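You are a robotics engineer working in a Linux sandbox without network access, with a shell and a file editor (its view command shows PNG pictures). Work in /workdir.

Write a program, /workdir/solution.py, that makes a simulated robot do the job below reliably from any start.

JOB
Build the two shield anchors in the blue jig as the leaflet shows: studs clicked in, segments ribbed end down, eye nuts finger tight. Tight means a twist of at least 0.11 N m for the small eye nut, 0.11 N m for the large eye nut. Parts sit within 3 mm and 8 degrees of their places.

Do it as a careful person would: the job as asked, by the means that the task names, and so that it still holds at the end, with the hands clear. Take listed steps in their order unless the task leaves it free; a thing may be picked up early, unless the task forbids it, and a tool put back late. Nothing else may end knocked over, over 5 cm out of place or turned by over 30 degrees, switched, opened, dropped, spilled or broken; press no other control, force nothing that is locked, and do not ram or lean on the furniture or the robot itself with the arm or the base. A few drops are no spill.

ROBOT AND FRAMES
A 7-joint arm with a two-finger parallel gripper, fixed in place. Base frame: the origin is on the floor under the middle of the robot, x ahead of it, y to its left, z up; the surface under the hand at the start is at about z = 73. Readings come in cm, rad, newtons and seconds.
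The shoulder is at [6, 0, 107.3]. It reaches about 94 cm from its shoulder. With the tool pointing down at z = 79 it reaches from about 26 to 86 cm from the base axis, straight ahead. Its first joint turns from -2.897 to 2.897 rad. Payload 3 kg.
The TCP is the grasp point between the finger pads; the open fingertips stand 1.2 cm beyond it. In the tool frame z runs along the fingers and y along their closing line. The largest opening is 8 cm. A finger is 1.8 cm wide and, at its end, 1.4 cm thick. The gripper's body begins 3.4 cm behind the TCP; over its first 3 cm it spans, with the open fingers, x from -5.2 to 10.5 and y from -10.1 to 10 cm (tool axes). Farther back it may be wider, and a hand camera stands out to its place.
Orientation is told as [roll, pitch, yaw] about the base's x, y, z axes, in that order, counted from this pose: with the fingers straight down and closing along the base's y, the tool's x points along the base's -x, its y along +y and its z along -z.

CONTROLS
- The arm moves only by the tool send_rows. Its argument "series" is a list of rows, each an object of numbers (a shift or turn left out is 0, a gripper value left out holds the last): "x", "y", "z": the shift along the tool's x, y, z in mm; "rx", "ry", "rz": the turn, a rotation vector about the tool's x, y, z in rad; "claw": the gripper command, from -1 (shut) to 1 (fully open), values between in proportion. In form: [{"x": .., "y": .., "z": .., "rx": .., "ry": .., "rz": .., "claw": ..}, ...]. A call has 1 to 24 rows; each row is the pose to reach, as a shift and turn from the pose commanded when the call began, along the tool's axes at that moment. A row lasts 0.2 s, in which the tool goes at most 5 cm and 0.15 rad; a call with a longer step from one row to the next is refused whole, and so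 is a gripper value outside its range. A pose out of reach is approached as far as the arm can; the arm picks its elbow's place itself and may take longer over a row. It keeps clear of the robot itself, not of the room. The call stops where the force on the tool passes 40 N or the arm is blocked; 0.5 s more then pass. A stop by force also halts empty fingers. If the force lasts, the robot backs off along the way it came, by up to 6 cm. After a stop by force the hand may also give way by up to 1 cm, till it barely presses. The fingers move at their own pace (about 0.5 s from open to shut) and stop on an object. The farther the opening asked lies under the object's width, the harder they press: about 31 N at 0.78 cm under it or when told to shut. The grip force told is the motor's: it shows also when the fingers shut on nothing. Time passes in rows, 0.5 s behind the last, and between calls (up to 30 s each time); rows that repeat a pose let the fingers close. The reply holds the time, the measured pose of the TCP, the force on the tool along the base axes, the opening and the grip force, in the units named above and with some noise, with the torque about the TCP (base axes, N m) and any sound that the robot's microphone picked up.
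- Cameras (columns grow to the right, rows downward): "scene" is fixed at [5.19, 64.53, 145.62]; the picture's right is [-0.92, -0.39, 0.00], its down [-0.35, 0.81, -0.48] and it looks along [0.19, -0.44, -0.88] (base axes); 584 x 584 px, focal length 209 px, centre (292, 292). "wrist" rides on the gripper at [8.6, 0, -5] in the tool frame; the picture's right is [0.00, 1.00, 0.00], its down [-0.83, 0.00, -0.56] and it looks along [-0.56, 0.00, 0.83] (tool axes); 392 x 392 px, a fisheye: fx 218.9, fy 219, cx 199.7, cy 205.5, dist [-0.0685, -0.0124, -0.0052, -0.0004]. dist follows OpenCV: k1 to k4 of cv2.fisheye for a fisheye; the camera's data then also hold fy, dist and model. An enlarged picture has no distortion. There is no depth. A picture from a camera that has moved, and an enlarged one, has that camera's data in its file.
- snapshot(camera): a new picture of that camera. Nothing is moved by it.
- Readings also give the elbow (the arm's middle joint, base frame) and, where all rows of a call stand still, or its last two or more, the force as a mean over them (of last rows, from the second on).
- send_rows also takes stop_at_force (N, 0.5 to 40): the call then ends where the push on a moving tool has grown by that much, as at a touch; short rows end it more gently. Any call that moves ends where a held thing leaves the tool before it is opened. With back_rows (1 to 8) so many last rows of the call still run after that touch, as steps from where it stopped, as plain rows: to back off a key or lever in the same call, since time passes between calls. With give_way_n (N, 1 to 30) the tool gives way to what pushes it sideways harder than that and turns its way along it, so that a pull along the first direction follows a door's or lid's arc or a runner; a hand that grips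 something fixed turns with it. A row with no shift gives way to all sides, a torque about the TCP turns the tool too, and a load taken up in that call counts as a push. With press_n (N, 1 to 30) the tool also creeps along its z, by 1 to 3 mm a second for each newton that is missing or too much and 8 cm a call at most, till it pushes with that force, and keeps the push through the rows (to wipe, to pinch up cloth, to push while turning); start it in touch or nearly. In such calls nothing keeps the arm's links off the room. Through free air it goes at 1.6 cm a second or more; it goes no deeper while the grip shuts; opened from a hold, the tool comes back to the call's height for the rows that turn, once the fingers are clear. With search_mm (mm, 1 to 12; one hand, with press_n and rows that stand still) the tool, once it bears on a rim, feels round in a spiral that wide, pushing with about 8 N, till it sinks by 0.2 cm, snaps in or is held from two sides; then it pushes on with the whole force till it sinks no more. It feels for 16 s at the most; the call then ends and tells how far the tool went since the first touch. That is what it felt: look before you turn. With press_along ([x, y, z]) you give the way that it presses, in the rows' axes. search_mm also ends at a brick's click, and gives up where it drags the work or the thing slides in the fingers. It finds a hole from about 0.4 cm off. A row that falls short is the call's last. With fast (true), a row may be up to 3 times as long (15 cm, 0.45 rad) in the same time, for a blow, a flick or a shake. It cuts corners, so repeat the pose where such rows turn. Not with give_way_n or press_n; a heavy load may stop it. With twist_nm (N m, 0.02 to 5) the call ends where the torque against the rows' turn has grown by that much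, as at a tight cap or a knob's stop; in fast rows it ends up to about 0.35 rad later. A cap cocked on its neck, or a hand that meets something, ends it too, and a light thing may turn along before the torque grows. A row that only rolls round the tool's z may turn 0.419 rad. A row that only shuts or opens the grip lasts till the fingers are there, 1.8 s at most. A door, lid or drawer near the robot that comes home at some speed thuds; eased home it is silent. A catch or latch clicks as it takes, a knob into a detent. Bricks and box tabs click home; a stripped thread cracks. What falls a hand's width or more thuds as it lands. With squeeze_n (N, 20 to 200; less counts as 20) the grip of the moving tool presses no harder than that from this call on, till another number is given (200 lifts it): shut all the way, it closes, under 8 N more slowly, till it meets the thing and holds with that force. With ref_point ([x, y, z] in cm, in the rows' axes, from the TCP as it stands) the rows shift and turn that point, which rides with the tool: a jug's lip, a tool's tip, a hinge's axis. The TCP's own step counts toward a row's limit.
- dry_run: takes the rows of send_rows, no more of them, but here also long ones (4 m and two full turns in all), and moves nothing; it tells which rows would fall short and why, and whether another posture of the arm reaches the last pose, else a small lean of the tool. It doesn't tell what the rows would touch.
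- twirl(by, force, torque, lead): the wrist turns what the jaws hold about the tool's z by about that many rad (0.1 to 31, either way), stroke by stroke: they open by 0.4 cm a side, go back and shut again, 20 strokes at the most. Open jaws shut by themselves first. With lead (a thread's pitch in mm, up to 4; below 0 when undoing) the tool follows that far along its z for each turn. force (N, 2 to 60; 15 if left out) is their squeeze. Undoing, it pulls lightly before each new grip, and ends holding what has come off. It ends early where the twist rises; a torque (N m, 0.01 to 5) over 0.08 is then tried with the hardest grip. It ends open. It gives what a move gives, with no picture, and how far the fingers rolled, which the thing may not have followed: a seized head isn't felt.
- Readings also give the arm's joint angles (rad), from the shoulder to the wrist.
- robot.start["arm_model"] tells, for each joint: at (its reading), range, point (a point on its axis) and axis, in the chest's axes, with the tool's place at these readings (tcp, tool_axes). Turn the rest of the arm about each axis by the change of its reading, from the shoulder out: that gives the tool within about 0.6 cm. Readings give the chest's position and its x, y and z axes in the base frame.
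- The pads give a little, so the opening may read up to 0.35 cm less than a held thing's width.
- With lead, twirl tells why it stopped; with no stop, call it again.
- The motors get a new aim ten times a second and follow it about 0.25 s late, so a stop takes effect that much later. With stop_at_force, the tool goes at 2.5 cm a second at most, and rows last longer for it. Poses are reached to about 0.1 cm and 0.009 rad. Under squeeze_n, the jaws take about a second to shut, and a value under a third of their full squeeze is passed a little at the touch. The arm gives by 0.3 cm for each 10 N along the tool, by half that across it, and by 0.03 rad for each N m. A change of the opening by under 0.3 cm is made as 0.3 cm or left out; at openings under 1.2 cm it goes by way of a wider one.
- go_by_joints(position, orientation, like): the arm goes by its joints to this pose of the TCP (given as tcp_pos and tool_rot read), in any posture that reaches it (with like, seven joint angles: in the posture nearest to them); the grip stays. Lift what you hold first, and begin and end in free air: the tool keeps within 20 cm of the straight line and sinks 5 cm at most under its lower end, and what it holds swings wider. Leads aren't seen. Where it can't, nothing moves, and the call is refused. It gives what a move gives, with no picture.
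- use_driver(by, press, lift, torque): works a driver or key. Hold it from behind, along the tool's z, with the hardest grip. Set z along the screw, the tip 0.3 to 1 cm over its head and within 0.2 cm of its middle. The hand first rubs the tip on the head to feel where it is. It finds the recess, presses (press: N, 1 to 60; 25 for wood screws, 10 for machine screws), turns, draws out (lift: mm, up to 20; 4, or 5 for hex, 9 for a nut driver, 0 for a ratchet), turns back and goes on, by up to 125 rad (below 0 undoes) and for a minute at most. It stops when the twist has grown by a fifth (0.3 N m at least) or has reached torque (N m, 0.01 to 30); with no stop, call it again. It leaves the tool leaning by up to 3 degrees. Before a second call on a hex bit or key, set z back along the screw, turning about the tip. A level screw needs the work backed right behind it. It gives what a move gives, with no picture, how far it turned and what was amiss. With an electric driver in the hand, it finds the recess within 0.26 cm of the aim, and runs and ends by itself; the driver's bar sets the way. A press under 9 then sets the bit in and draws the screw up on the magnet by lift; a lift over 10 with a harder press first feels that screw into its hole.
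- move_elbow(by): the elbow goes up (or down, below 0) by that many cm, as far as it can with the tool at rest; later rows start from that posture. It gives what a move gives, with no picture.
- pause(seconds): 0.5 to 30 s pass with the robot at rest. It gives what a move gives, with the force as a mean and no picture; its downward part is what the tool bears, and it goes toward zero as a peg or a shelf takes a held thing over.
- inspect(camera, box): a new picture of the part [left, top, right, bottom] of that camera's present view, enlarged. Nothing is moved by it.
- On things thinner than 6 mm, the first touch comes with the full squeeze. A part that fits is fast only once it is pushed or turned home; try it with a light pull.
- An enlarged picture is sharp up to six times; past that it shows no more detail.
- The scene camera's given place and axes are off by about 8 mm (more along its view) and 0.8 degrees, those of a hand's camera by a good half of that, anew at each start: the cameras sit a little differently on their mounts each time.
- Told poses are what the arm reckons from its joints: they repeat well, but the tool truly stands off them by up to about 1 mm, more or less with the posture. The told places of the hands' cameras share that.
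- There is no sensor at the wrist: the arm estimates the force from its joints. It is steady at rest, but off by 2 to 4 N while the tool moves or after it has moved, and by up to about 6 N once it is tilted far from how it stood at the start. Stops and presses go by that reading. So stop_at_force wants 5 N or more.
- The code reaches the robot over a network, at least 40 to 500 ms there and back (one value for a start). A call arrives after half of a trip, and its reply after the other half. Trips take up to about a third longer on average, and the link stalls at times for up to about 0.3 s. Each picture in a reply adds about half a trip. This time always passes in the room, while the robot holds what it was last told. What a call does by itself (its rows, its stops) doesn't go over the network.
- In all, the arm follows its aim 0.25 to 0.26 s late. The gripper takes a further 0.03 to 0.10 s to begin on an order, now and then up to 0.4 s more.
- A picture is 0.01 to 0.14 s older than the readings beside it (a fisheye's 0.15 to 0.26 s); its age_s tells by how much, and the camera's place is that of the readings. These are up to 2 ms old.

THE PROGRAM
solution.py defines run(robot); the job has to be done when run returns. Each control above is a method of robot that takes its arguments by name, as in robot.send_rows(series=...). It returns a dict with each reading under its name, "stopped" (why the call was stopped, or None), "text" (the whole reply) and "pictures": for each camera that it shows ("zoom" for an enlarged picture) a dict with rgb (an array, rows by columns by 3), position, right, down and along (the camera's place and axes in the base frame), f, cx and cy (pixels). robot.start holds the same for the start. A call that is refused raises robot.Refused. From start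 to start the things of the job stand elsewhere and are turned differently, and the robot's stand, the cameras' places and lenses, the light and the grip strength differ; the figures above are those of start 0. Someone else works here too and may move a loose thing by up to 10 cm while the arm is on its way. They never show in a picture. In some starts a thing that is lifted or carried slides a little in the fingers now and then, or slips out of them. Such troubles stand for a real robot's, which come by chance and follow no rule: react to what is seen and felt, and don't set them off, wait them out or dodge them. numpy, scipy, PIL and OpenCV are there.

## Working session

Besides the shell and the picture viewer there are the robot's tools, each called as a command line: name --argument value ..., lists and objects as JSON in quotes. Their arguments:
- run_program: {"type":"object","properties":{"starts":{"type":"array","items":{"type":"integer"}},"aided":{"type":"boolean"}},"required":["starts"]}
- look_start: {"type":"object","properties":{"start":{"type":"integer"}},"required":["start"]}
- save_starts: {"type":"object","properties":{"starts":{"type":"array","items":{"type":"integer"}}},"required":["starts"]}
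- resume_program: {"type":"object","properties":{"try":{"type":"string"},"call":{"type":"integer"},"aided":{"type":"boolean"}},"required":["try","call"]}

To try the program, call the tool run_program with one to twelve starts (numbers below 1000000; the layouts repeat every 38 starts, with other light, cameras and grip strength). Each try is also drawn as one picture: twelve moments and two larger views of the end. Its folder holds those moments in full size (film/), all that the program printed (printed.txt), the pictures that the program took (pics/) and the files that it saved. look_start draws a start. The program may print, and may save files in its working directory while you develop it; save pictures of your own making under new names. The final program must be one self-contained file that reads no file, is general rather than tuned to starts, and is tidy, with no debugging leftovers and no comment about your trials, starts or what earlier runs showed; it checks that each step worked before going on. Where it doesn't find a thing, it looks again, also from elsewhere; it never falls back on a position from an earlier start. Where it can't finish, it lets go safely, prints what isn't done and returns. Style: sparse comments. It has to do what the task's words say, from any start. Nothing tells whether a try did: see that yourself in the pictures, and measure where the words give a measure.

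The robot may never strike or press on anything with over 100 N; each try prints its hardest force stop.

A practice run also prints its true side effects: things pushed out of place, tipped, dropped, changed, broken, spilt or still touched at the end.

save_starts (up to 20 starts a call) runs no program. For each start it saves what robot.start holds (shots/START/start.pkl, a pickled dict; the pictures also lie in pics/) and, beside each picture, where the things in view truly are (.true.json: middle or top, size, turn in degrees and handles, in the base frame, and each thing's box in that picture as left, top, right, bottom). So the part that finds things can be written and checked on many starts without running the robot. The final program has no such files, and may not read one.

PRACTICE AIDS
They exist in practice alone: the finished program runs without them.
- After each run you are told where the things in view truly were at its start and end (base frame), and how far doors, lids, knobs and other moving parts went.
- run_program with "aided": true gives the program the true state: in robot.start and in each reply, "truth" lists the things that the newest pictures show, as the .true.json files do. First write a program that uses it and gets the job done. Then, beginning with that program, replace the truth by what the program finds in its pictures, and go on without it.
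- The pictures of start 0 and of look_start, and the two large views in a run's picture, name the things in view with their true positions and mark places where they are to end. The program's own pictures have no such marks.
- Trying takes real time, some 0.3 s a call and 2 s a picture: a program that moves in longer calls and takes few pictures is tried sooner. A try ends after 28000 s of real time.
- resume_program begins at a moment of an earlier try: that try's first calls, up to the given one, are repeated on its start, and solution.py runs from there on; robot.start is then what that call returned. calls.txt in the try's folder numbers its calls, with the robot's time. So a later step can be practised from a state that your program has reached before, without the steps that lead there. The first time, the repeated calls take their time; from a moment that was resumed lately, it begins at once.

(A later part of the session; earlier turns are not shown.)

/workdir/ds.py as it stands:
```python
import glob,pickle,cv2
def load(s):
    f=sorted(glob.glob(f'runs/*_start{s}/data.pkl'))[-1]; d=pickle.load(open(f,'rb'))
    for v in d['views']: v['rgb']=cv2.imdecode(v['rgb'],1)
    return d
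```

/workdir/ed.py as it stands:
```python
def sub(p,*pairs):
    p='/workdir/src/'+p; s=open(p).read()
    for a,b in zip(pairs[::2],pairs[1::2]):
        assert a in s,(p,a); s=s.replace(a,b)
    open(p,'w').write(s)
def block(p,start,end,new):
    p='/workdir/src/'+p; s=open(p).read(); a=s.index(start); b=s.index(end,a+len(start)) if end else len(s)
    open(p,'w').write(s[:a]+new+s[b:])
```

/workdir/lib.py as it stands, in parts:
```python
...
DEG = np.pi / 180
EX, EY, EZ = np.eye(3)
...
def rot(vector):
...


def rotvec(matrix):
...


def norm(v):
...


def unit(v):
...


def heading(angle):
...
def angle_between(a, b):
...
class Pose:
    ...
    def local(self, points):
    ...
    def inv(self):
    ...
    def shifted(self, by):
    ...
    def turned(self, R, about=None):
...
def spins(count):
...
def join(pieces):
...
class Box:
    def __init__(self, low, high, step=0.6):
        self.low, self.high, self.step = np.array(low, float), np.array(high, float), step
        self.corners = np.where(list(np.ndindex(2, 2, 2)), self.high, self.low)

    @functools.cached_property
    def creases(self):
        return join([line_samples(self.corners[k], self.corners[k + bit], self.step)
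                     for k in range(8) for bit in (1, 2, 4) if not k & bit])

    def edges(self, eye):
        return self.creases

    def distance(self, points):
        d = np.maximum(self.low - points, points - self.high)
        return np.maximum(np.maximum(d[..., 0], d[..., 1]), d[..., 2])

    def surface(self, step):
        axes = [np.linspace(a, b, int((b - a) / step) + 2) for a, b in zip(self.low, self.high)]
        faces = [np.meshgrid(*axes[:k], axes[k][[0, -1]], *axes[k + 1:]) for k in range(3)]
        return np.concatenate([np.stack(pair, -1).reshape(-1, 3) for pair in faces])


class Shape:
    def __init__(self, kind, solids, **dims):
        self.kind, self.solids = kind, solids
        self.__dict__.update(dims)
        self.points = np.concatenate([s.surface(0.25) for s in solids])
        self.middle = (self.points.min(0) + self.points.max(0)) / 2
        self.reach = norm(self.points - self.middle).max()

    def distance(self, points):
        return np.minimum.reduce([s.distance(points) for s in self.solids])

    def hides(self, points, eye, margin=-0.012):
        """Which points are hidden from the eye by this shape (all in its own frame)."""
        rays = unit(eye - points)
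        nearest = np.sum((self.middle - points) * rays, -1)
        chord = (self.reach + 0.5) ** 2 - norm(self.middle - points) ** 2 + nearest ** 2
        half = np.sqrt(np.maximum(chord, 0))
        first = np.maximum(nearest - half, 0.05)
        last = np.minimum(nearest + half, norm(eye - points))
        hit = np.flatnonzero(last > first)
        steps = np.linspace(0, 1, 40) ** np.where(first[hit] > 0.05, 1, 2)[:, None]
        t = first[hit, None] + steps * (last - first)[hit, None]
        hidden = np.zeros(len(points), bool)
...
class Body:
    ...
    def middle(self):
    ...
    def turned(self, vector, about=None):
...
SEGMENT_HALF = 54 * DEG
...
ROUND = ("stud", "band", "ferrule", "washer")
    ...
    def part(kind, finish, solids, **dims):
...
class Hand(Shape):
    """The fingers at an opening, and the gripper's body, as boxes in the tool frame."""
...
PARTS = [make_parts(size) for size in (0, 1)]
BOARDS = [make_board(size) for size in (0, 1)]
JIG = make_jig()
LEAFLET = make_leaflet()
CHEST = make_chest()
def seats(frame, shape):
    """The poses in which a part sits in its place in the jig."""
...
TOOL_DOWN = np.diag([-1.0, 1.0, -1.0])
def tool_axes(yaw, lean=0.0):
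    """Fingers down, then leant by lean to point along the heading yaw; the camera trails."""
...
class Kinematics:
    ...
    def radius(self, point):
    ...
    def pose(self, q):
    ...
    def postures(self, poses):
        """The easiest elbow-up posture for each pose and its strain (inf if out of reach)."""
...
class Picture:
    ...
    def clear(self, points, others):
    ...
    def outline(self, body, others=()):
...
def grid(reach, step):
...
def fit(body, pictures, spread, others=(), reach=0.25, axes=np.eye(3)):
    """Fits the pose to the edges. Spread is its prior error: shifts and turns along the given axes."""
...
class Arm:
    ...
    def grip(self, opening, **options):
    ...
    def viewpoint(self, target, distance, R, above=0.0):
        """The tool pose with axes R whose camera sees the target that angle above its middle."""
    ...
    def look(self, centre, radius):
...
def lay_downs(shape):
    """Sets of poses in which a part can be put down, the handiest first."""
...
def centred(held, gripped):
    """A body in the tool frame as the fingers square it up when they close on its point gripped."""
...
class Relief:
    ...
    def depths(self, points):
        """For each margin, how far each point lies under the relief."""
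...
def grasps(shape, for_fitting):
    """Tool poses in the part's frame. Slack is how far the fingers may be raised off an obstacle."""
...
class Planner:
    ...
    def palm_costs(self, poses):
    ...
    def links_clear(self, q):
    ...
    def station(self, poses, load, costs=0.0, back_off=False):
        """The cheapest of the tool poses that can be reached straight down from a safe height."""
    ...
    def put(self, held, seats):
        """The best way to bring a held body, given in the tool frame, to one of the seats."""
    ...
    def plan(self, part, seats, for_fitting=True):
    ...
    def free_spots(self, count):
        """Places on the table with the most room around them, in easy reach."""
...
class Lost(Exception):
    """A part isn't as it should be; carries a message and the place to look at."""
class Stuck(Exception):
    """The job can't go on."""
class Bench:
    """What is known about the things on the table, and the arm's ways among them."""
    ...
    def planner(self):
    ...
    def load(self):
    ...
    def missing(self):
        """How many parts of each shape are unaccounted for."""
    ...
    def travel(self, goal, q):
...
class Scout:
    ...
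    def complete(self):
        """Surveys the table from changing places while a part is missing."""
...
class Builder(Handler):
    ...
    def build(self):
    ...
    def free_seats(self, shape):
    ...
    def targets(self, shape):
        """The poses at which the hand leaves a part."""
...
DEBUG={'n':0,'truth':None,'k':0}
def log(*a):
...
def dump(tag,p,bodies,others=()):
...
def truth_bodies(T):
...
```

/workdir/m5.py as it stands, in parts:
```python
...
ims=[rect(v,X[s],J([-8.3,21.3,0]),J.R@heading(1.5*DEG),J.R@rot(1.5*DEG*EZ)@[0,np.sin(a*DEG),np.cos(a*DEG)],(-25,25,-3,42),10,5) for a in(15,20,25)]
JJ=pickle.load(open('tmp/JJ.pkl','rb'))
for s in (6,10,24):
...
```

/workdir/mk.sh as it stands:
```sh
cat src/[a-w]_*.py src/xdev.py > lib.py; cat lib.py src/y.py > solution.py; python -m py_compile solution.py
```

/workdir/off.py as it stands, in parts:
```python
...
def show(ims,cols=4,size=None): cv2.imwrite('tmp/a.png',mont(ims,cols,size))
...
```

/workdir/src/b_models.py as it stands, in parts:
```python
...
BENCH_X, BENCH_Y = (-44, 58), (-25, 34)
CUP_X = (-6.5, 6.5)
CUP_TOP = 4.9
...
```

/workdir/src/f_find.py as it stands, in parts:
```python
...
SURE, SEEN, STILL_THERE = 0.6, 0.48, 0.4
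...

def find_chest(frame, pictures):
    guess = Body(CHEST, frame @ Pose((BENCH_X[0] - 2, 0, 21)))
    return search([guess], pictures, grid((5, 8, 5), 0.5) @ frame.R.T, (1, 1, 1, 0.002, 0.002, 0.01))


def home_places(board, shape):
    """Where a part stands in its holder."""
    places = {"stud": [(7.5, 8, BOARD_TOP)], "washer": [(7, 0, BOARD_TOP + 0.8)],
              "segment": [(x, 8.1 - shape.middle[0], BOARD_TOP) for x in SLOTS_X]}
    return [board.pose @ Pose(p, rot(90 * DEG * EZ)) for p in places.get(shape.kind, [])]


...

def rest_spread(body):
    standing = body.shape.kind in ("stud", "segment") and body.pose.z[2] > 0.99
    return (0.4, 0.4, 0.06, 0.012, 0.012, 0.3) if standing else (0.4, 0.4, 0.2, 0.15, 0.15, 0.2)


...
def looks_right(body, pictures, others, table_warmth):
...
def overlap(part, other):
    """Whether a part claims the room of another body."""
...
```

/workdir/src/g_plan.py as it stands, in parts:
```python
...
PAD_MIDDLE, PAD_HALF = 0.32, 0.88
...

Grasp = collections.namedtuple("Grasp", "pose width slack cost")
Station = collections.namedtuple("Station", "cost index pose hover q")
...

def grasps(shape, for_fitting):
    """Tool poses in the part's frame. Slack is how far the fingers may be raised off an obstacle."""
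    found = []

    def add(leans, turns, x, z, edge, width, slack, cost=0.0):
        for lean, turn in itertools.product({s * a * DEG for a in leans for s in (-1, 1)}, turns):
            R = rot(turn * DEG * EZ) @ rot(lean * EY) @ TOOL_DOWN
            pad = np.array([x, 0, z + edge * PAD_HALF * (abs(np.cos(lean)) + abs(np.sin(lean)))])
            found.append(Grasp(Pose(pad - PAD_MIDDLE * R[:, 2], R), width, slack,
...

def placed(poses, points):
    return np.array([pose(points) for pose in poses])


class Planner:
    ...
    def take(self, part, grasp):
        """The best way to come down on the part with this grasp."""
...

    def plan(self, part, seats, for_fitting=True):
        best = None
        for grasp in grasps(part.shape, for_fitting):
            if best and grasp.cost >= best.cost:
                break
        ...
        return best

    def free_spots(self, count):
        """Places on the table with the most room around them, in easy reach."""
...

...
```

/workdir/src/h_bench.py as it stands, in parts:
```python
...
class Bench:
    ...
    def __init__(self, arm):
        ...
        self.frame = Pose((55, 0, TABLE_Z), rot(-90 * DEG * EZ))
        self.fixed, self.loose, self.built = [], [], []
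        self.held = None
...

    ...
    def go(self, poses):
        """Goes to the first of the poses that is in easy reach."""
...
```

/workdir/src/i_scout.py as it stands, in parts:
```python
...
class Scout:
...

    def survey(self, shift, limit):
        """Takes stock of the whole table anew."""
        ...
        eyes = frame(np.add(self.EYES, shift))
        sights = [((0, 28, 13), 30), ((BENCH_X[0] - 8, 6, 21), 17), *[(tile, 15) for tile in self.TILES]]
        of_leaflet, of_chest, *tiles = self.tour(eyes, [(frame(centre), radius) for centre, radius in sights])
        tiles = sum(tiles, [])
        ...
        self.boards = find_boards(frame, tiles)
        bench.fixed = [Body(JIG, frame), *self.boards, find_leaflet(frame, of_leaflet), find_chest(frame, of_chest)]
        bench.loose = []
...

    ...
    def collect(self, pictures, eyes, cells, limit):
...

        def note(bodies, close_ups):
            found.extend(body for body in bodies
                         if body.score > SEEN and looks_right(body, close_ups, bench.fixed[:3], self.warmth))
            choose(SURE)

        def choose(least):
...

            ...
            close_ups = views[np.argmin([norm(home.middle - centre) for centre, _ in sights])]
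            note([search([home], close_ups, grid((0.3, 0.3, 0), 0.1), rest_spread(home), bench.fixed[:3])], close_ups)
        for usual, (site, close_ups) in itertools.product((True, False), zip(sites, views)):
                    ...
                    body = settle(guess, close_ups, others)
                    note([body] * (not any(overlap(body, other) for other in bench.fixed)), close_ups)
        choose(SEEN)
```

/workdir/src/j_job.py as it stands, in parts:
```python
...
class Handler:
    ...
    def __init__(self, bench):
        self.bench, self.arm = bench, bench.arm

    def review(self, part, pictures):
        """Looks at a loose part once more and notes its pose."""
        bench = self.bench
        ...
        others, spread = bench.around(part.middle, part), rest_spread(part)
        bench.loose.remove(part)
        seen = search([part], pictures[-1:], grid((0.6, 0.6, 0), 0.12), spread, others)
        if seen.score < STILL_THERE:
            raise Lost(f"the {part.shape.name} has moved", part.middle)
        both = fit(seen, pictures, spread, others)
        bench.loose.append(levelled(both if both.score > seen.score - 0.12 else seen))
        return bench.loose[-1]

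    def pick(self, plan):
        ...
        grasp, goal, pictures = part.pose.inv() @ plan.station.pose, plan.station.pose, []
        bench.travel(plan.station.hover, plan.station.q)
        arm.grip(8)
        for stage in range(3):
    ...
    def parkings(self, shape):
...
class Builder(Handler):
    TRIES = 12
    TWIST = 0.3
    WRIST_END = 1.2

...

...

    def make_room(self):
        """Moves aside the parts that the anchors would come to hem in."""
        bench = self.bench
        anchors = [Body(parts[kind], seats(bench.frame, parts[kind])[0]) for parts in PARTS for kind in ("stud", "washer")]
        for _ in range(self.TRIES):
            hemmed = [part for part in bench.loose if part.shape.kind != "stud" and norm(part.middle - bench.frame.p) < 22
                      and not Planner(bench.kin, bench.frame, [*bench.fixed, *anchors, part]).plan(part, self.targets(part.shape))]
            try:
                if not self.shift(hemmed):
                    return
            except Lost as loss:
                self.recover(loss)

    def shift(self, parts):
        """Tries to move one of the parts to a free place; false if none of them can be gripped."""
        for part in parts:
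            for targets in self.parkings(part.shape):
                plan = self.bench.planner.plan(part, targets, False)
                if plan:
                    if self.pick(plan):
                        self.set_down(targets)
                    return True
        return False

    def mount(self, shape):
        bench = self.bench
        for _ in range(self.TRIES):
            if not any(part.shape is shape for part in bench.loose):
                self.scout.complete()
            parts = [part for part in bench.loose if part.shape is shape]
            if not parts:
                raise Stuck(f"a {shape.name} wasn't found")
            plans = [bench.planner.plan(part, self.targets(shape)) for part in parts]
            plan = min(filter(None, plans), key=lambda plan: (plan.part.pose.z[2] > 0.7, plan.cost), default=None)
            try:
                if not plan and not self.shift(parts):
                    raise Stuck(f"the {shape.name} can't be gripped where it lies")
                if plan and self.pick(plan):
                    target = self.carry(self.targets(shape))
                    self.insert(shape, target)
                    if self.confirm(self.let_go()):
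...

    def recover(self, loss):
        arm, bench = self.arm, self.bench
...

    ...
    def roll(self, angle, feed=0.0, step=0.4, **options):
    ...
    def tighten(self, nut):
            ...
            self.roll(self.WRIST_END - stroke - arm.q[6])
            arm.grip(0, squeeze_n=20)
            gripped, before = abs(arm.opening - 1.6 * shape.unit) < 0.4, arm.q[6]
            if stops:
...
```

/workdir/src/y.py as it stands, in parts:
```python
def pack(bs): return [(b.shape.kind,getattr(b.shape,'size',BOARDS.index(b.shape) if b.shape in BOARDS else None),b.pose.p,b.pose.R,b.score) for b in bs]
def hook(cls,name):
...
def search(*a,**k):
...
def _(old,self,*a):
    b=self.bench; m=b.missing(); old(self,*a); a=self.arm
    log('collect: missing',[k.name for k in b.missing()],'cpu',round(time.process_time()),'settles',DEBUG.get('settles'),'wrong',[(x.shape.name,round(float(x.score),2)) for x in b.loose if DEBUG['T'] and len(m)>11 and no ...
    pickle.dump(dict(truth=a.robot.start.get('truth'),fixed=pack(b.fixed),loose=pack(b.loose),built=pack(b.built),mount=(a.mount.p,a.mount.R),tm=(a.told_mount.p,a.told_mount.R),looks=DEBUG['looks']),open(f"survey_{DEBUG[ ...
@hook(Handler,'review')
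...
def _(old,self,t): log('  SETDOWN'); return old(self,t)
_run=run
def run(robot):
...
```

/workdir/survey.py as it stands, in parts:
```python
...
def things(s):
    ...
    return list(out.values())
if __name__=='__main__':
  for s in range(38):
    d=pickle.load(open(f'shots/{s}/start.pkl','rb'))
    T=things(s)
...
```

```bash
cd /workdir && cat survey.py; cat > t6.py <<'EOF'
from off import *
from survey import things
JJ=pickle.load(open('tmp/JJ.pkl','rb'))
def world(s):
    J=Pose(*JJ[s]); T=truth_bodies(things(s)); kin=Kinematics(pickle.load(open(f'shots/{s}/start.pkl','rb')))
    fixed=[Body(JIG,J),Body(LEAFLET,J@Pose((0,20,.7),rot(60*DEG*EX))),Body(CHEST,J@Pose((-46.6,1,21.9)))]
    for z in (0,1):
        g={k:[t for t in T if t.shape is PARTS[z][k]] for k in('stud','washer')}
        if g['stud'] and g['washer']:
            a,b=g['stud'][0].pose.p,g['washer'][0].pose.p; yaw=np.arctan2(*(a-b)[1::-1])-np.arctan2(8,.5); R=rot(yaw*EZ)
            fixed.append(Body(BOARDS[z],Pose([*(b-R@[7,0,0])[:2],73],R)))
    return J,T,kin,fixed
class A: pass
class Dry(Builder):
    out=[]
    def pick(s,plan):
        b=s.bench; s.plan=plan; b.loose.remove(plan.part); b.held=centred(Body(plan.part.shape,plan.station.pose.inv()@plan.part.pose),plan.grasp.pose.p); return True
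    def carry(s,targets):
        st=s.bench.planner.put(s.bench.held,targets)
        if not st: raise Stuck('noput')
        s.t=targets[st.index]; return s.t
    def tag(s):
        p=s.plan.part; return f"{'sL'[p.shape.size]}{p.shape.kind[:3]}{s.plan.cost:.1f}"
    def set_down(s,targets):
        s.carry(targets); s.out.append('RE:'+s.tag()); s.bench.loose.append(s.let_go())
    def insert(s,*a):
        if s.plan.cost>3.5: s.out.append(s.tag())
    def let_go(s): p=Body(s.bench.held.shape,s.t); s.bench.held=None; return p
    def confirm(s,p): s.bench.built.append(Body(p.shape,min(s.free_seats(p.shape),key=lambda x:norm(rotvec(x.R@p.pose.R.T))))); return True
    def tighten(s,n): pass
    def inspect(s,*a): pass
if __name__=='__main__':
  for s in map(int,sys.argv[1:]):
    J,T,kin,fixed=world(s); t=time.time(); a=A(); a.kin=kin; b=Bench(a); b.frame=J; b.fixed=fixed; b.loose=T; B=Dry(b); B.out=[]
    B.scout.find_jig=B.scout.complete=lambda:0
    for S in b.missing().elements(): b.loose.append(Body(S,lay_downs(S)[0][0].shifted(next(b.planner.free_spots(1)))))
    try: B.build()
    except Stuck as e: B.out.append(f"!!{e} {[(J.local(x.middle).round()[:2].tolist(),round(kin.radius(x.middle))) for x in b.loose if x.shape.name in str(e)]} sh{J.local(kin.shoulder).round()[:2]}")
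    print(s,round(time.time()-t),' '.join(B.out),flush=True)
EOF
export OMP_NUM_THREADS=1 OPENBLAS_NUM_THREADS=1; python t6.py $(seq 0 18) > tmp/p1.txt 2>&1 & python t6.py $(seq 19 37) > tmp/p2.txt 2>&1; wait; cat tmp/p1.txt tmp/p2.txt
```

```text
import json,pickle,numpy as np
ab={'shield segment':'seg','spring band':'band','shield ferrule':'fer','shield washer':'wash','cone stud':'stud','eye nut':'nut','shield parts board':'board'}
def things(s):
    out={}
    for c in('scene','wrist'):
        for t in json.load(open(f'shots/{s}/pics/000_{c}.true.json'))['things']:
            out[(t['name'],tuple(t.get('centre',[0])))]=t
    return list(out.values())
if __name__=='__main__':
  for s in range(38):
    d=pickle.load(open(f'shots/{s}/start.pkl','rb'))
    T=things(s)
    print(s,len(T),'tcp',d['tcp_pos'],d['tool_rot'],'cam',d['pictures']['scene']['position'],d['pictures']['scene']['f'],d['chest position'])
    if s<5:
      for t in T:
        print('   ',t['name'],t['centre'],t['size'],t['yaw'],t['tilt'],t['foot_top_z'])
0 10 RE:sseg1.0 !!the small eye nut can't be gripped where it lies [([-7.0, -9.0], 46)] sh[-31. -49.]
1 9 
2 10 RE:sseg1.0 RE:Lseg1.5
3 9 RE:seye0.4 RE:sseg1.0
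4 7 
5 8 RE:Leye1.1
6 7 RE:sseg1.0 !!the small band can't be gripped where it lies [([-7.0, -6.0], 54)] sh[ -3. -60.]
7 8 RE:sseg1.0 !!the small ferrule can't be gripped where it lies [([-6.0, -6.0], 48)] sh[ -6. -54.]
8 10 !!the large eye nut can't be gripped where it lies [([44.0, 23.0], 80)] sh[ 19. -53.]
9 8 RE:sseg1.0 RE:Leye3.4
10 10 !!the large eye nut can't be gripped where it lies [([32.0, 17.0], 87)] sh[-10. -59.]
11 6 !!the small ferrule can't be gripped where it lies [([-42.0, 6.0], 72)] sh[  3. -50.]
12 7 
13 8 RE:Lseg0.0 RE:sseg1.0 RE:Leye0.8
14 7 
15 8 RE:seye1.2
16 9 RE:sseg1.0 !!the small ferrule can't be gripped where it lies [([-12.0, 1.0], 62)] sh[ -1. -60.]
17 9 RE:seye2.4 RE:sseg1.0 RE:Leye0.8
18 5 RE:Lseg3.4 !!the small segment can't be gripped where it lies [([-37.0, 16.0], 87)] sh[ -2. -64.]
19 12 RE:sseg1.0 !!the small eye nut can't be gripped where it lies [([1.0, -9.0], 45)] sh[  4. -54.]
20 6 RE:sseg1.4 !!the small eye nut can't be gripped where it lies [([-27.0, 16.0], 87)] sh[  7. -64.]
21 5 RE:seye0.4
22 14 RE:Lseg4.1 RE:sseg1.0 Lseg5.4 RE:Leye0.4
23 7 RE:seye1.7 RE:sseg1.0
24 8 !!the large eye nut can't be gripped where it lies [([43.0, 14.0], 88)] sh[-11. -55.]
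25 6 RE:sseg1.0 !!the small band can't be gripped where it lies [([-25.0, 22.0], 86)] sh[-18. -64.]
26 9 RE:Leye3.8
27 6 !!the small eye nut can't be gripped where it lies [([-24.0, -19.0], 46)] sh[  0. -59.]
28 8 RE:seye1.3 RE:Leye0.8
29 8 
30 6 !!the small eye nut can't be gripped where it lies [([-20.0, 12.0], 63)] sh[-11. -50.]
31 6 RE:Leye3.6
32 8 RE:sban3.9 RE:sseg1.0
33 8 RE:sseg1.0 !!the small eye nut can't be gripped where it lies [([-15.0, 4.0], 58)] sh[ -9. -54.]
34 7 RE:sseg1.0
35 7 RE:sseg1.5 RE:Leye0.4
36 7 RE:seye3.2 RE:sseg1.0
37 9 RE:sseg1.0 RE:Lseg1.4
```

```bash
cd /workdir && cat > t9.py <<'EOF'
from t6 import *
def why(b,part,fit=False):
    P=b.planner; C=collections.Counter()
    for g in grasps(part.shape,fit):
        for turn in spins(24 if part.shape.kind in ROUND else 1):
            pose=part.pose@turn@g.pose
            if not(pose.z[2]<.1 and abs(pose.R[2,1])<.6): continue
            d=min(P.relief.depths(pose(Hand(g.width+gap).points))[0].max()+.1 for gap in(2,1.2,.8))
            if d>g.slack: C['finger']+=1; continue
            pose=pose.shifted(max(d,0)*EZ)
            if not np.isfinite(P.palm_costs([pose])[0]): C['palm']+=1; continue
            q,s=b.kin.postures([pose])
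            if not np.isfinite(s[0]): C['reach']+=1; continue
            if not P.links_clear(q)[0]: C['links']+=1; continue
            C['ok' if P.station([pose],Hand(8).points) else 'hover']+=1
    return dict(C)
def top(b,part,s):
    R=b.planner.relief; H=R.heights[0].reshape(R.size); c=np.int32(R.frame.local(part.middle)[:2]/R.CELL); H=np.pad(H,130)[c[0]:c[0]+260,c[1]:c[1]+260].T[::-1]
    im=cv2.applyColorMap(np.uint8(np.clip(np.sqrt(H/22),0,1)*255),cv2.COLORMAP_JET); d=unit(b.frame.R.T@(b.kin.shoulder-part.middle)*[1,1,0])
    cv2.line(im,tuple(np.int32(130+d[:2]*[60,-60]).tolist()),tuple(np.int32(130+d[:2]*[120,-120]).tolist()),(255,255,255)); cv2.putText(im,str(s),(3,14),0,.5,(255,255,255)); return im
if __name__=='__main__':
  ims=[]
  for s in map(int,sys.argv[1:]):
    J,T,kin,fixed=world(s); a=A(); a.kin=kin; b=Bench(a); b.frame=J; b.fixed=fixed; b.loose=T; B=Dry(b); B.out=[]
    B.scout.find_jig=B.scout.complete=lambda:0; m=[x.name for x in b.missing()]
    for S in b.missing().elements(): b.loose.append(Body(S,lay_downs(S)[0][0].shifted(next(b.planner.free_spots(1)))))
    try: B.build()
    except Stuck as e:
        p=[x for x in b.loose if x.shape.name in str(e)][0]; print(s,m,p.shape.name,round(angle_between(p.pose.z,EZ)/DEG),why(b,p),flush=True); ims.append(top(b,p,s))
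  show(ims,5)
EOF
python t9.py 0 6 7 8 10 11 16 18 19 20 24 25 27 30 33
```

```text
0 [] small eye nut 106 {'finger': 44, 'palm': 2}
6 [] small band 0 {'finger': 286, 'palm': 25, 'reach': 1}
7 [] small ferrule 0 {'palm': 52, 'finger': 260}
8 [] large eye nut 106 {'reach': 10, 'palm': 12, 'finger': 24}
10 [] large eye nut 106 {'reach': 10, 'palm': 12, 'finger': 24}
11 [] small ferrule 0 {'finger': 202, 'palm': 110}
16 [] small ferrule 17 {'finger': 292, 'palm': 2}
18 [] small segment 0 {'palm': 55, 'reach': 9}
19 [] small eye nut 106 {'palm': 18, 'finger': 28}
20 [] small eye nut 106 {'reach': 6, 'palm': 12, 'finger': 28}
24 [] large eye nut 106 {'reach': 10, 'palm': 12, 'finger': 24}
25 [] small band 0 {'finger': 188, 'palm': 118, 'reach': 6}
27 [] small eye nut 106 {'finger': 46}
30 [] small eye nut 106 {'palm': 10, 'finger': 36}
33 ['small band', 'small washer'] small eye nut 109 {'finger': 46}
```

View /workdir/tmp/a.png

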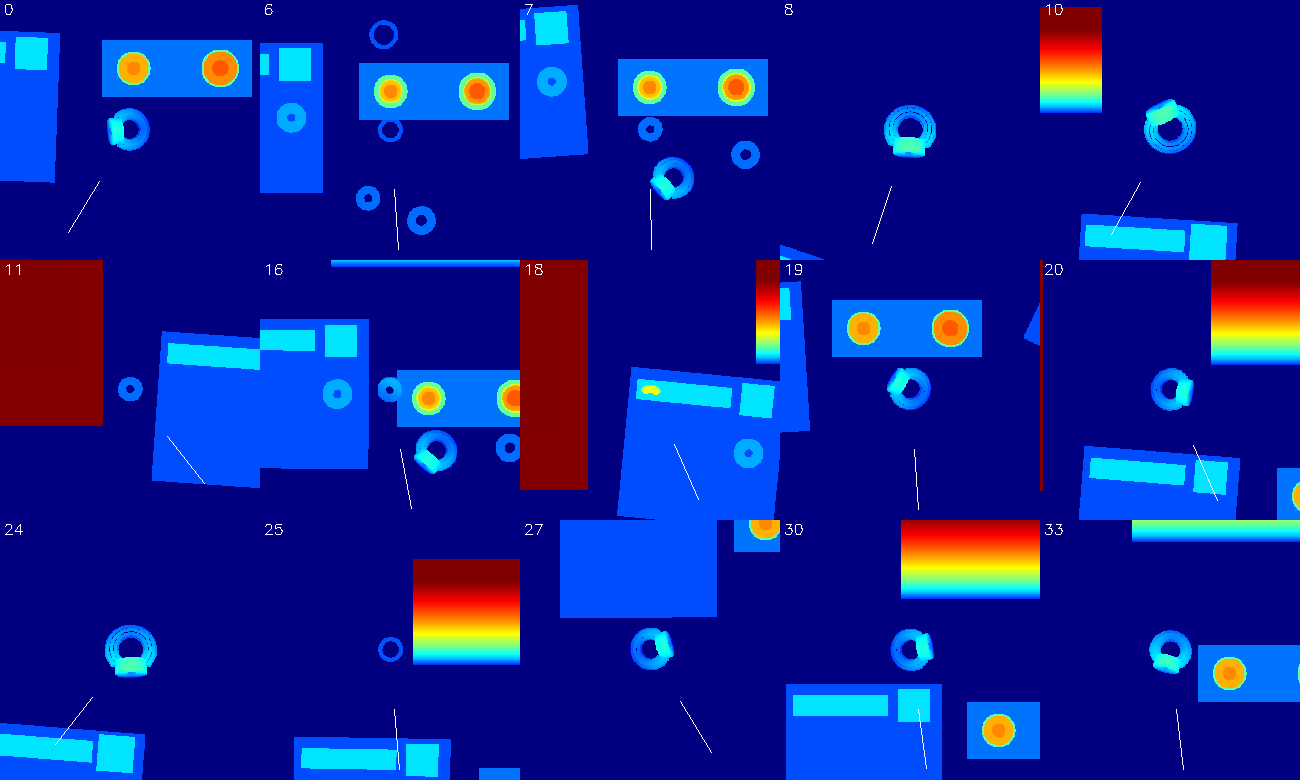

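```bash
cd /workdir && python - <<'EOF'
from t9 import *
for s,S in ((6,PARTS[0]['band']),(7,PARTS[0]['ferrule']),(16,PARTS[0]['ferrule']),(25,PARTS[0]['band']),(11,PARTS[0]['ferrule'])):
    J,T,kin,fixed=world(s); a=A(); a.kin=kin; b=Bench(a); b.frame=J; b.fixed=fixed; b.loose=T; B=Dry(b)
    p=[x for x in T if x.shape is S][0]
    anchors = [Body(parts[kind], seats(b.frame, parts[kind])[0]) for parts in PARTS for kind in ("stud", "washer")]
    pl=Planner(kin,J,[*fixed,*anchors,p]).plan(p,B.targets(S))
    print(s,J.local(p.middle),why(b,p),pl and (pl.cost,J.R.T@pl.station.pose.R))
for r in ('023_start16','023_start7','023_start18','023_start4'):
    R=Run(r); print(R.J.local(JJ[int(r[9:])][0]))
EOF
```

```text
6 [-6.541 -5.798  0.5  ] {'finger': 286, 'palm': 26} None
7 [-6.399 -6.293  0.6  ] {'ok': 6, 'finger': 260, 'palm': 46} (np.float64(5.158404760413507), array([[ 0.253,  0.934,  0.253],
       [ 0.66 , -0.358,  0.66 ],
       [ 0.707,  0.   , -0.707]]))
16 [-12.268   1.344   1.   ] {'finger': 292, 'palm': 2} None
25 [-24.501  22.026   0.5  ] {'finger': 188, 'palm': 118, 'reach': 6} None
11 [-42.25    6.329   0.6  ] {'finger': 202, 'palm': 110} None
[-1.09   0.025  0.037]
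[-1.437 -0.664  0.004]
[-0.157 -1.112 -0.005]
[-1.062 -0.135  0.058]
```

```bash
cd /workdir && python - <<'EOF'
from t9 import *
for s,S in ((6,PARTS[0]['band']),):
    J,T,kin,fixed=world(s); a=A(); a.kin=kin; b=Bench(a); b.frame=J; b.fixed=fixed; b.loose=T; P=b.planner
    part=[x for x in T if x.shape is S][0]
    for g in grasps(S,True)[:5]:
        for turn in spins(24):
            pose=part.pose@turn@g.pose
            d=min(P.relief.depths(pose(Hand(g.width+gap).points))[0].max()+.1 for gap in(2,1.2,.8))
            if d>g.slack: continue
            D=P.relief.depths(pose(P.PALM))[2]; k=D.argmax(); print(J.R.T@pose.z,J.R.T@pose.R[:,1],D[k],P.PALM[k],J.local(pose(P.PALM[k])))
EOF
```

```text
[ 0.  0. -1.] [-0.999  0.035  0.   ] 2.9000006 [ 6.8 -1.8 -4.3] [ -4.978 -12.655   5.7  ]
[ 0.  0. -1.] [ 0.999 -0.035  0.   ] 3.1000004 [-5.3   0.85 -4.1 ] [ -5.876 -11.122   5.5  ]
[ 0.009  0.259 -0.966] [-0.999  0.035  0.   ] 1.994031 [ 3.    -1.626 -6.   ] [ -5.073 -10.384   6.606]
[-0.009 -0.259 -0.966] [ 0.999 -0.035  0.   ] 1.4744248 [-5.3   0.85 -4.1 ] [-5.829 -9.799  6.919]
[-0.009 -0.259 -0.966] [-0.999  0.035  0.   ] 1.099678 [ 6.8 -1.8 -4.3] [ -4.929 -11.228   7.5  ]
[ 0.009  0.259 -0.966] [ 0.999 -0.035  0.   ] 4.424574 [-5.3  1.7 -4.1] [ -5.06  -12.115   4.175]
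[ 0.017  0.5   -0.866] [-0.999  0.035  0.   ] 4.1313906 [ 2.1   -1.626 -4.433] [ -5.061 -10.046   4.469]
[-0.017 -0.5   -0.866] [ 0.999 -0.035  0.   ] 2.8968604 [ 6.8 -1.8 -4.3] [-8.053  2.461  2.003]
[ 0.112 -0.487 -0.866] [0.974 0.225 0.   ] 2.8968604 [ 6.8  0.  -4.3] [-8.384  2.193  2.003]
[-0.017 -0.5   -0.866] [-0.999  0.035  0.   ] 2.3200655 [-5.3 -1.7 -4.1] [-4.604  0.94   2.58 ]
[ 0.112 -0.487 -0.866] [-0.974 -0.225  0.   ] 2.3200655 [-5.3 -1.7 -4.1] [-6.413  1.212  2.58 ]
[ 0.017  0.5   -0.866] [ 0.999 -0.035  0.   ] 6.020066 [-5.3  1.7 -4.1] [ -5.078 -12.651   2.58 ]
```

```bash
cd /workdir && python - <<'EOF'
from ed import *
block('g_plan.py','def grasps(','def placed(','''@functools.cache
def grasps(shape):
    """Tool poses in the part's frame. Slack is how far the fingers may be raised off an obstacle."""
    found = []

    def add(leans, turns, at, edge, width, slack, cost=0.0, fits=True, frame=Pose()):
        for lean, turn in itertools.product({s * a * DEG for a in leans for s in (-1, 1)}, turns):
            R = rot(turn * DEG * EZ) @ rot(lean * EY) @ TOOL_DOWN
            pad = np.array([at[0], 0, at[1] + edge * PAD_HALF * (abs(np.cos(lean)) + abs(np.sin(lean)))])
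            found.append(Grasp(frame @ Pose(pad - PAD_MIDDLE * R[:, 2], R), width, slack, fits,
                               cost + 1.5 * abs(abs(lean) - leans[0] * DEG)))

    leans, level = (0, 8, 15, 22, 30, 38, 45, 60, 75, 90), (90, 75, 105, 60, 120, 45, 135, 30, 150)
    if shape.kind == "stud":
        add(leans, [0], (0, shape.height - 1.9), 0, 2 * shape.rim, 0.5)
        add((90, 75, 60), [0], (0, shape.height - 4.0), 0, 2 * shape.rim, 0.5, 1.2)
        add(level, [0], (0, 4.5), 0, 2 * shape.rim, 0.5, 1.2, False)
    elif shape.kind == "segment":
        corner, back = shape.rim * heading(SEGMENT_HALF), shape.inner * np.cos(SEGMENT_HALF)
        add(leans[:-1], (0, 180), (corner[0] + 0.2, shape.height - 1.15), 1, 2 * corner[1], 0.3)
        add([90], (0, 180), (corner[0], shape.height - 1.35), 1, 2 * corner[1], 0.75, 1.2)
        add(leans, (90, 270), ((back + shape.rim) / 2, shape.height - 2), 1, shape.rim - back, 0.5, 1, False)
        add(level[:7], (0, 180), (corner[0], 4.8), 0, 2 * corner[1], 0.9, 1, False)
    elif shape.kind == "eye nut":
        u = shape.unit
        add(leans[:5], (0, 180), (0, 6.1 * u - PAD_MIDDLE), 0, 1.6 * u, 0)
        for slant in (0, -12, 12, -24, 24):
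            eye = Pose(3.56 * u * EZ, rot(slant * DEG * EY))
            add(level, (90, 270), (0, 0), 0, 7.3 * u, 0.6, abs(slant) / 20, slant == 0, eye)
        for side in (-1, 1):
            collar = Pose(0.8 * u * EZ, rot(side * 90 * DEG * EX))
            add(leans[:7], (0, 180), (0, 0.9 * u), 1, 1.6 * u, 0.4, 1, False, collar)
        add(level[:7], (90, 270), (0, u), -1, 2 * shape.rim, 0.5, 3, False)
    else:
        lowest, slack = (-0.5, 0.7) if shape.kind == "washer" else (0.2, 0.35)
        add(leans, [0], (0, lowest), 1, 2 * shape.rim, slack)
        add((180, 165, 150, 135), [0], (0, shape.height - lowest), -1, 2 * shape.rim, slack, 0, False)
    return sorted(found, key=lambda grasp: grasp.cost)


''')
sub('g_plan.py','"pose width slack cost"','"pose width slack fits cost"')
block('g_plan.py','    def plan(self','    def free_spots','''    def plan(self, part, seats=None, fitting=False, failed=()):
        """The cheapest pick of the part that also serves to bring it to one of the seats."""
        best = None
        for grasp in grasps(part.shape):
            handicap = 1.5 * failed.count(grasp)
            if (fitting and not grasp.fits) or (best and grasp.cost + handicap >= best.cost):
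                continue
            pick = self.take(part, grasp)
            if pick and (not best or pick.cost + handicap < best.cost):
                put = seats and self.put(Body(part.shape, grasp.pose.inv()), seats)
                cost = pick.cost + handicap + (put.cost if put else np.inf if seats else 0)
                if cost < (best.cost if best else np.inf):
                    best = pick._replace(cost=cost)
        return best

''')
block('j_job.py','    def make_room','    def recover','''    def make_room(self):
        """Moves aside the parts that the anchors would come to hem in."""
        bench = self.bench
        anchors = [Body(parts[kind], seats(bench.frame, parts[kind])[0])
                   for parts in PARTS for kind in ("stud", "washer")]
        nuts = [Body(PARTS[0]["eye nut"], seat) for seat in seats(bench.frame, PARTS[0]["eye nut"])[:12:2]]

        def hemmed(part):
            later = anchors + nuts * (part.shape is PARTS[1]["eye nut"])
            plan = Planner(bench.kin, bench.frame, [*bench.fixed, *later, part]).plan(part)
            return not plan or plan.cost > 4

        for _ in range(self.TRIES):
            close = [part for part in bench.loose if norm(part.middle - bench.frame.p) < 20]
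            try:
                if not self.shift([part for part in close if part.shape.kind != "stud" and hemmed(part)]):
                    return
            except Lost as loss:
                self.recover(loss)

    def shift(self, parts, or_neighbours=True):
        """Tries to move one of the parts, or else one that is in the way, to a free place."""
        bench = self.bench
        for part in filter(bench.planner.plan, parts):
            for targets in self.parkings(part.shape):
                plan = bench.planner.plan(part, targets, False, self.failed)
                if plan:
                    if self.pick(plan):
                        self.set_down(targets)
                        self.failed.pop()
                    return True
        for part in parts * or_neighbours:
            if Planner(bench.kin, bench.frame, [*bench.fixed, *bench.built, part]).plan(part):
                others = [other for other in bench.loose if 0 < norm(other.middle - part.middle) < 14]
                others.sort(key=lambda other: norm(other.middle - part.middle) - 2 * other.middle[2])
                if self.shift([other for other in others if other.shape.kind != "stud"], False):
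                    return True
        return False

    def mount(self, shape):
        bench = self.bench
        self.failed.clear()
        for _ in range(self.TRIES):
            if not any(part.shape is shape for part in bench.loose):
                self.scout.complete()
            parts = [part for part in bench.loose if part.shape is shape]
            if not parts:
                raise Stuck(f"a {shape.name} wasn't found")
            plans = [bench.planner.plan(part, self.targets(shape), True, self.failed) for part in parts]
            plan = min(filter(None, plans), key=lambda plan: (plan.part.pose.z[2] > 0.7, plan.cost), default=None)
            try:
                if not plan and not self.shift(parts):
                    raise Stuck(f"the {shape.name} can't be gripped where it lies")
                if plan and self.pick(plan):
                    target = self.carry(self.targets(shape))
                    self.insert(shape, target)
                    if self.confirm(self.let_go()):
                        return
                    raise Lost(f"the {shape.name} isn't in its place", target.p)
            except Lost as loss:
                self.recover(loss)
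        raise Stuck(f"the {shape.name} couldn't be fitted")

''')
sub('j_job.py','''        self.bench, self.arm = bench, bench.arm

    def review''','''        self.bench, self.arm = bench, bench.arm
        self.failed = []

    def review''','''        bench.travel(plan.station.hover, plan.station.q)
        arm.grip(8)''','''        self.failed.append(plan.grasp)
        bench.travel(plan.station.hover, plan.station.q)
        arm.grip(8)''')
sub('g_plan.py','handicap = 1.5 * failed.count(grasp)','handicap = 0.3 * failed.count(grasp) ** 2')
EOF
sed -i 's/b=s.bench; s.plan=plan;/b=s.bench; s.plan=plan; s.failed.append(plan.grasp);/' t6.py; sed -i 's/grasps(part.shape,fit)/grasps(part.shape)/' t9.py
./mk.sh; export OMP_NUM_THREADS=1 OPENBLAS_NUM_THREADS=1; python t6.py $(seq 0 18) > tmp/p1.txt 2>&1 & python t6.py $(seq 19 37) > tmp/p2.txt 2>&1; wait; cat tmp/p1.txt tmp/p2.txt
```

```text
0 11 RE:sseg1.0 RE:seye2.0
1 8 
2 10 RE:sseg1.0 RE:Lseg1.5
3 9 RE:sseg1.0 RE:seye1.2
4 6 
5 6 
6 10 RE:Lseg0.0 RE:sban0.4 RE:sseg1.0
7 10 RE:sseg1.0 RE:seye0.9
8 10 RE:Leye4.2
9 8 RE:sseg1.0 RE:Leye2.2
10 10 RE:Leye3.8
11 7 
12 6 
13 8 RE:sseg1.0 RE:Leye0.8
14 6 
15 9 RE:seye1.6
16 15 RE:sfer2.6 RE:sseg1.0 RE:seye3.3 RE:seye0.4 !!the large eye nut can't be gripped where it lies [([34.0, 12.0], 80)] sh[ -1. -60.]
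17 13 RE:sseg1.0 RE:seye2.1 RE:Leye0.8
18 7 RE:seye2.8 !!the small segment can't be gripped where it lies [([-37.0, 16.0], 87)] sh[ -2. -64.]
19 12 RE:sseg1.0 RE:seye3.8
20 7 RE:sseg1.4 !!the small eye nut can't be gripped where it lies [([-27.0, 16.0], 87)] sh[  7. -64.]
21 5 RE:seye0.4
22 9 RE:sseg1.0 Lseg6.3 RE:Leye0.4
23 10 RE:sseg1.0 RE:seye1.7
24 8 !!the large eye nut can't be gripped where it lies [([43.0, 14.0], 88)] sh[-11. -55.]
25 6 RE:sseg1.0 !!the small band can't be gripped where it lies [([-25.0, 22.0], 86)] sh[-18. -64.]
26 9 RE:Leye1.8
27 6 seye3.9
28 8 RE:seye1.3 RE:Leye0.8
29 8 
30 9 RE:seye2.0 RE:seye2.8
31 9 RE:Leye5.1
32 7 RE:sban3.7 RE:sseg1.0
33 12 RE:sseg1.0 RE:seye3.1
34 6 RE:sseg1.0
35 7 RE:sseg1.5 RE:Leye0.4
36 11 RE:sseg1.0 RE:seye3.1
37 12 RE:sseg1.0 RE:Lseg1.2
```

```bash
cd /workdir && python - <<'EOF'
from t9 import *
for s in (0,34):
    J,T,kin,fixed=world(s); a=A(); a.kin=kin; b=Bench(a); b.frame=J; b.fixed=fixed; b.loose=T; B=Dry(b); B.scout.find_jig=B.scout.complete=lambda:0
    o=B.shift
    def sh(parts,*a):
        if parts: print(s,[(p.shape.name,J.local(p.middle).round(1),why(b,p)) for p in parts],len(b.built),[J.local(x.middle).round(1) for x in b.built if x.shape.kind=='segment'])
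        return o(parts,*a)
    B.shift=sh; B.build()
EOF
python t9.py 16 18 20 24 25
```

```text
0 [('small segment', array([-37.8,   3. ,   4.6]), {'palm': 76, 'ok': 12, 'reach': 3, 'links': 1})] 4 [array([-7.4, -0.5,  6.7]), array([-5.6, -0.5,  6.7])]
0 [('small eye nut', array([-7. , -9.1,  1.2]), {'palm': 64, 'finger': 50, 'ok': 16})] 14 [array([-7.4, -0.5,  6.7]), array([-5.6, -0.5,  6.7]), array([-6.5,  1. ,  6.7]), array([6.5, 1.2, 7.3]), array([ 7.6, -0.6,  7.3]), array([ 5.4, -0.6,  7.3])]
34 [('small segment', array([-36.9,   4.3,   4.6]), {'palm': 77, 'ok': 14, 'links': 1})] 4 [array([-7.4, -0.5,  6.7]), array([-5.6, -0.5,  6.7])]
16 [] large eye nut 106 {'reach': 55, 'palm': 59, 'finger': 16}
18 [] small segment 0 {'palm': 77, 'reach': 15}
20 [] small eye nut 106 {'reach': 42, 'palm': 68, 'finger': 20}
24 [] large eye nut 106 {'reach': 65, 'palm': 65}
25 [] small band 0 {'finger': 272, 'palm': 174, 'reach': 10}
```

```bash
cd /workdir && python - <<'EOF'
from ed import *
block('f_find.py','def find_chest','def home_places','''def find_chest(frame, pictures):
    guess = Body(CHEST, frame @ Pose(CHEST_CORNER))
    return search([guess], pictures, grid((2, 3, 1), 0.25) @ frame.R.T, (1, 1, 0.3, 0.002, 0.002, 0.01))


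''')
sub('b_models.py','CUP_X = (','CHEST_CORNER = (BENCH_X[0] - 2.5, 1, 22)\nCUP_X = (')
sub('f_find.py','''def rest_spread(body):''','''def lookalikes(body):
    """The body the other way round, where that has much the same outline."""
    if body.shape.kind == "ferrule":
        return [body.turned(np.pi * body.pose.R[:, 0])]
    if body.shape.kind == "segment":
        return [body.turned(np.pi * axis) for axis in body.pose.R.T[:1 if body.pose.z[2] > 0.9 else 3]]
    return []


def rest_spread(body):''')
sub('j_job.py','''        both = fit(seen, pictures, spread, others)
''','''        if len(pictures) < 3:
            rivals = [search([rival], pictures[-1:], grid((0.36, 0.36, 0), 0.12), spread, others)
                      for rival in lookalikes(seen)]
            seen = max([seen, *rivals], key=lambda body: body.score + 0.05 * (body is seen))
        both = fit(seen, pictures, spread, others)
''','''        if seen.score < STILL_THERE:
            raise Lost(f"the {part.shape.name} has moved"''','''        if seen.score < STILL_THERE:
            bench.refuted.append(part)
            raise Lost(f"the {part.shape.name} has moved"''','''            bench.loose.remove(part)
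            raise Lost(f"the grip''','''            bench.loose.remove(part)
            bench.refuted.append(part)
            raise Lost(f"the grip''')
sub('h_bench.py','self.fixed, self.loose, self.built = [], [], []','self.fixed, self.loose, self.built, self.refuted = [], [], [], []')
sub('i_scout.py','''        sights = [((0, 28, 13), 30), ((BENCH_X[0] - 8, 6, 21), 17), *[(tile, 15) for tile in self.TILES]]
        of_leaflet, of_chest, *tiles = self.tour''','''        sights = [((0, 28, 13), 30), *[(tile, 15) for tile in self.TILES]]
        chest = bench.fixed[-1] if bench.fixed[-1].shape is CHEST else self.find_chest()
        of_leaflet, *tiles = self.tour''','find_chest(frame, of_chest)]','chest]','''    def survey(self''','''    def find_chest(self):
        arm, frame, pictures = self.arm, self.bench.frame, []
        corner = frame(np.add(CHEST_CORNER, (-6, 7, 0)))
        for eye in frame([(-26, -10, 46), (-34, -20, 46), (-20, 0, 48)]):
            yaw = np.arctan2(*(corner - eye)[1::-1])
            if self.bench.go([arm.viewpoint(eye, 0, tool_axes(yaw, lean * DEG)) for lean in (10, 0, 20)]):
                pictures.append(arm.look(corner, 14))
        return find_chest(frame, pictures)

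    def survey(self''','''        def note(bodies, close_ups):
            found.extend(body for body in bodies
                         if body.score > SEEN and looks_right(body, close_ups, bench.fixed[:3], self.warmth))
            choose(SURE)
''','''        def note(body, close_ups, bonus):
            body.score -= 0.08 * sum(old.shape is body.shape and norm(old.middle - body.middle) < 1
                                     for old in bench.refuted)
            if body.score > SEEN and looks_right(body, close_ups, bench.fixed[:3], self.warmth):
                found.append(Body(body.shape, body.pose, body.score + bonus))
                choose(SURE)
''','''            note([search([home], close_ups, grid((0.3, 0.3, 0), 0.1), rest_spread(home), bench.fixed[:3])], close_ups)''','''            body = search([home], close_ups, grid((0.3, 0.3, 0), 0.1), rest_spread(home), bench.fixed[:3])
            note(body, close_ups, 0.1)''','''                    note([body] * (not any(overlap(body, other) for other in bench.fixed)), close_ups)''','''                    if not any(overlap(body, other) for other in bench.fixed):
                        note(body, close_ups, 0)''')
block('j_job.py','''            arm.grip(0, squeeze_n=20)
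            gripped''','''            arm.grip(8)
            if stops == 2''','''            arm.grip(0, squeeze_n=200 if stops else 20)
            width = arm.opening
            if abs(width - 1.6 * shape.unit) > 0.4:
                stops = 0
            elif stops:
                self.roll(0.7, step=0.08, twist_nm=self.TIGHT)
                stops = 2 * ("torque" in (arm.reply["stopped"] or "") or arm.opening > width + 0.3)
            else:
                self.roll(stroke, shape.pitch * stroke / (2 * np.pi), twist_nm=self.SNUG)
                stops = int("torque" in (arm.reply["stopped"] or ""))
''')
sub('j_job.py','    TWIST = 0.3\n','    SNUG, TIGHT = 0.3, 0.45\n')
sub('y.py',"tm=(a.told_mount.p","warmth=self.warmth,tm=(a.told_mount.p","    log('collect: missing'","    if len(m)>11: log('fixed',[(x.shape.kind,b.frame.local(x.pose.p).round(1).tolist(),round(float(x.score),2)) for x in b.fixed[1:]])\n    log('collect: missing'",
"_run=run","""@hook(Builder,'mount')
def _(old,self,shape):
    b=self.bench; a=self.arm
    pickle.dump(dict(truth=DEBUG['truth'],fixed=pack(b.fixed),loose=pack(b.loose),built=pack(b.built),mount=(a.mount.p,a.mount.R),warmth=self.scout.warmth,tm=(a.told_mount.p,a.told_mount.R),looks=DEBUG.get('looks',[])),open(f"survey_{DEBUG['n']:04d}m.pkl",'wb'))
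    return old(self,shape)
_run=run""")
EOF
./mk.sh
```

```text
(no output)
```

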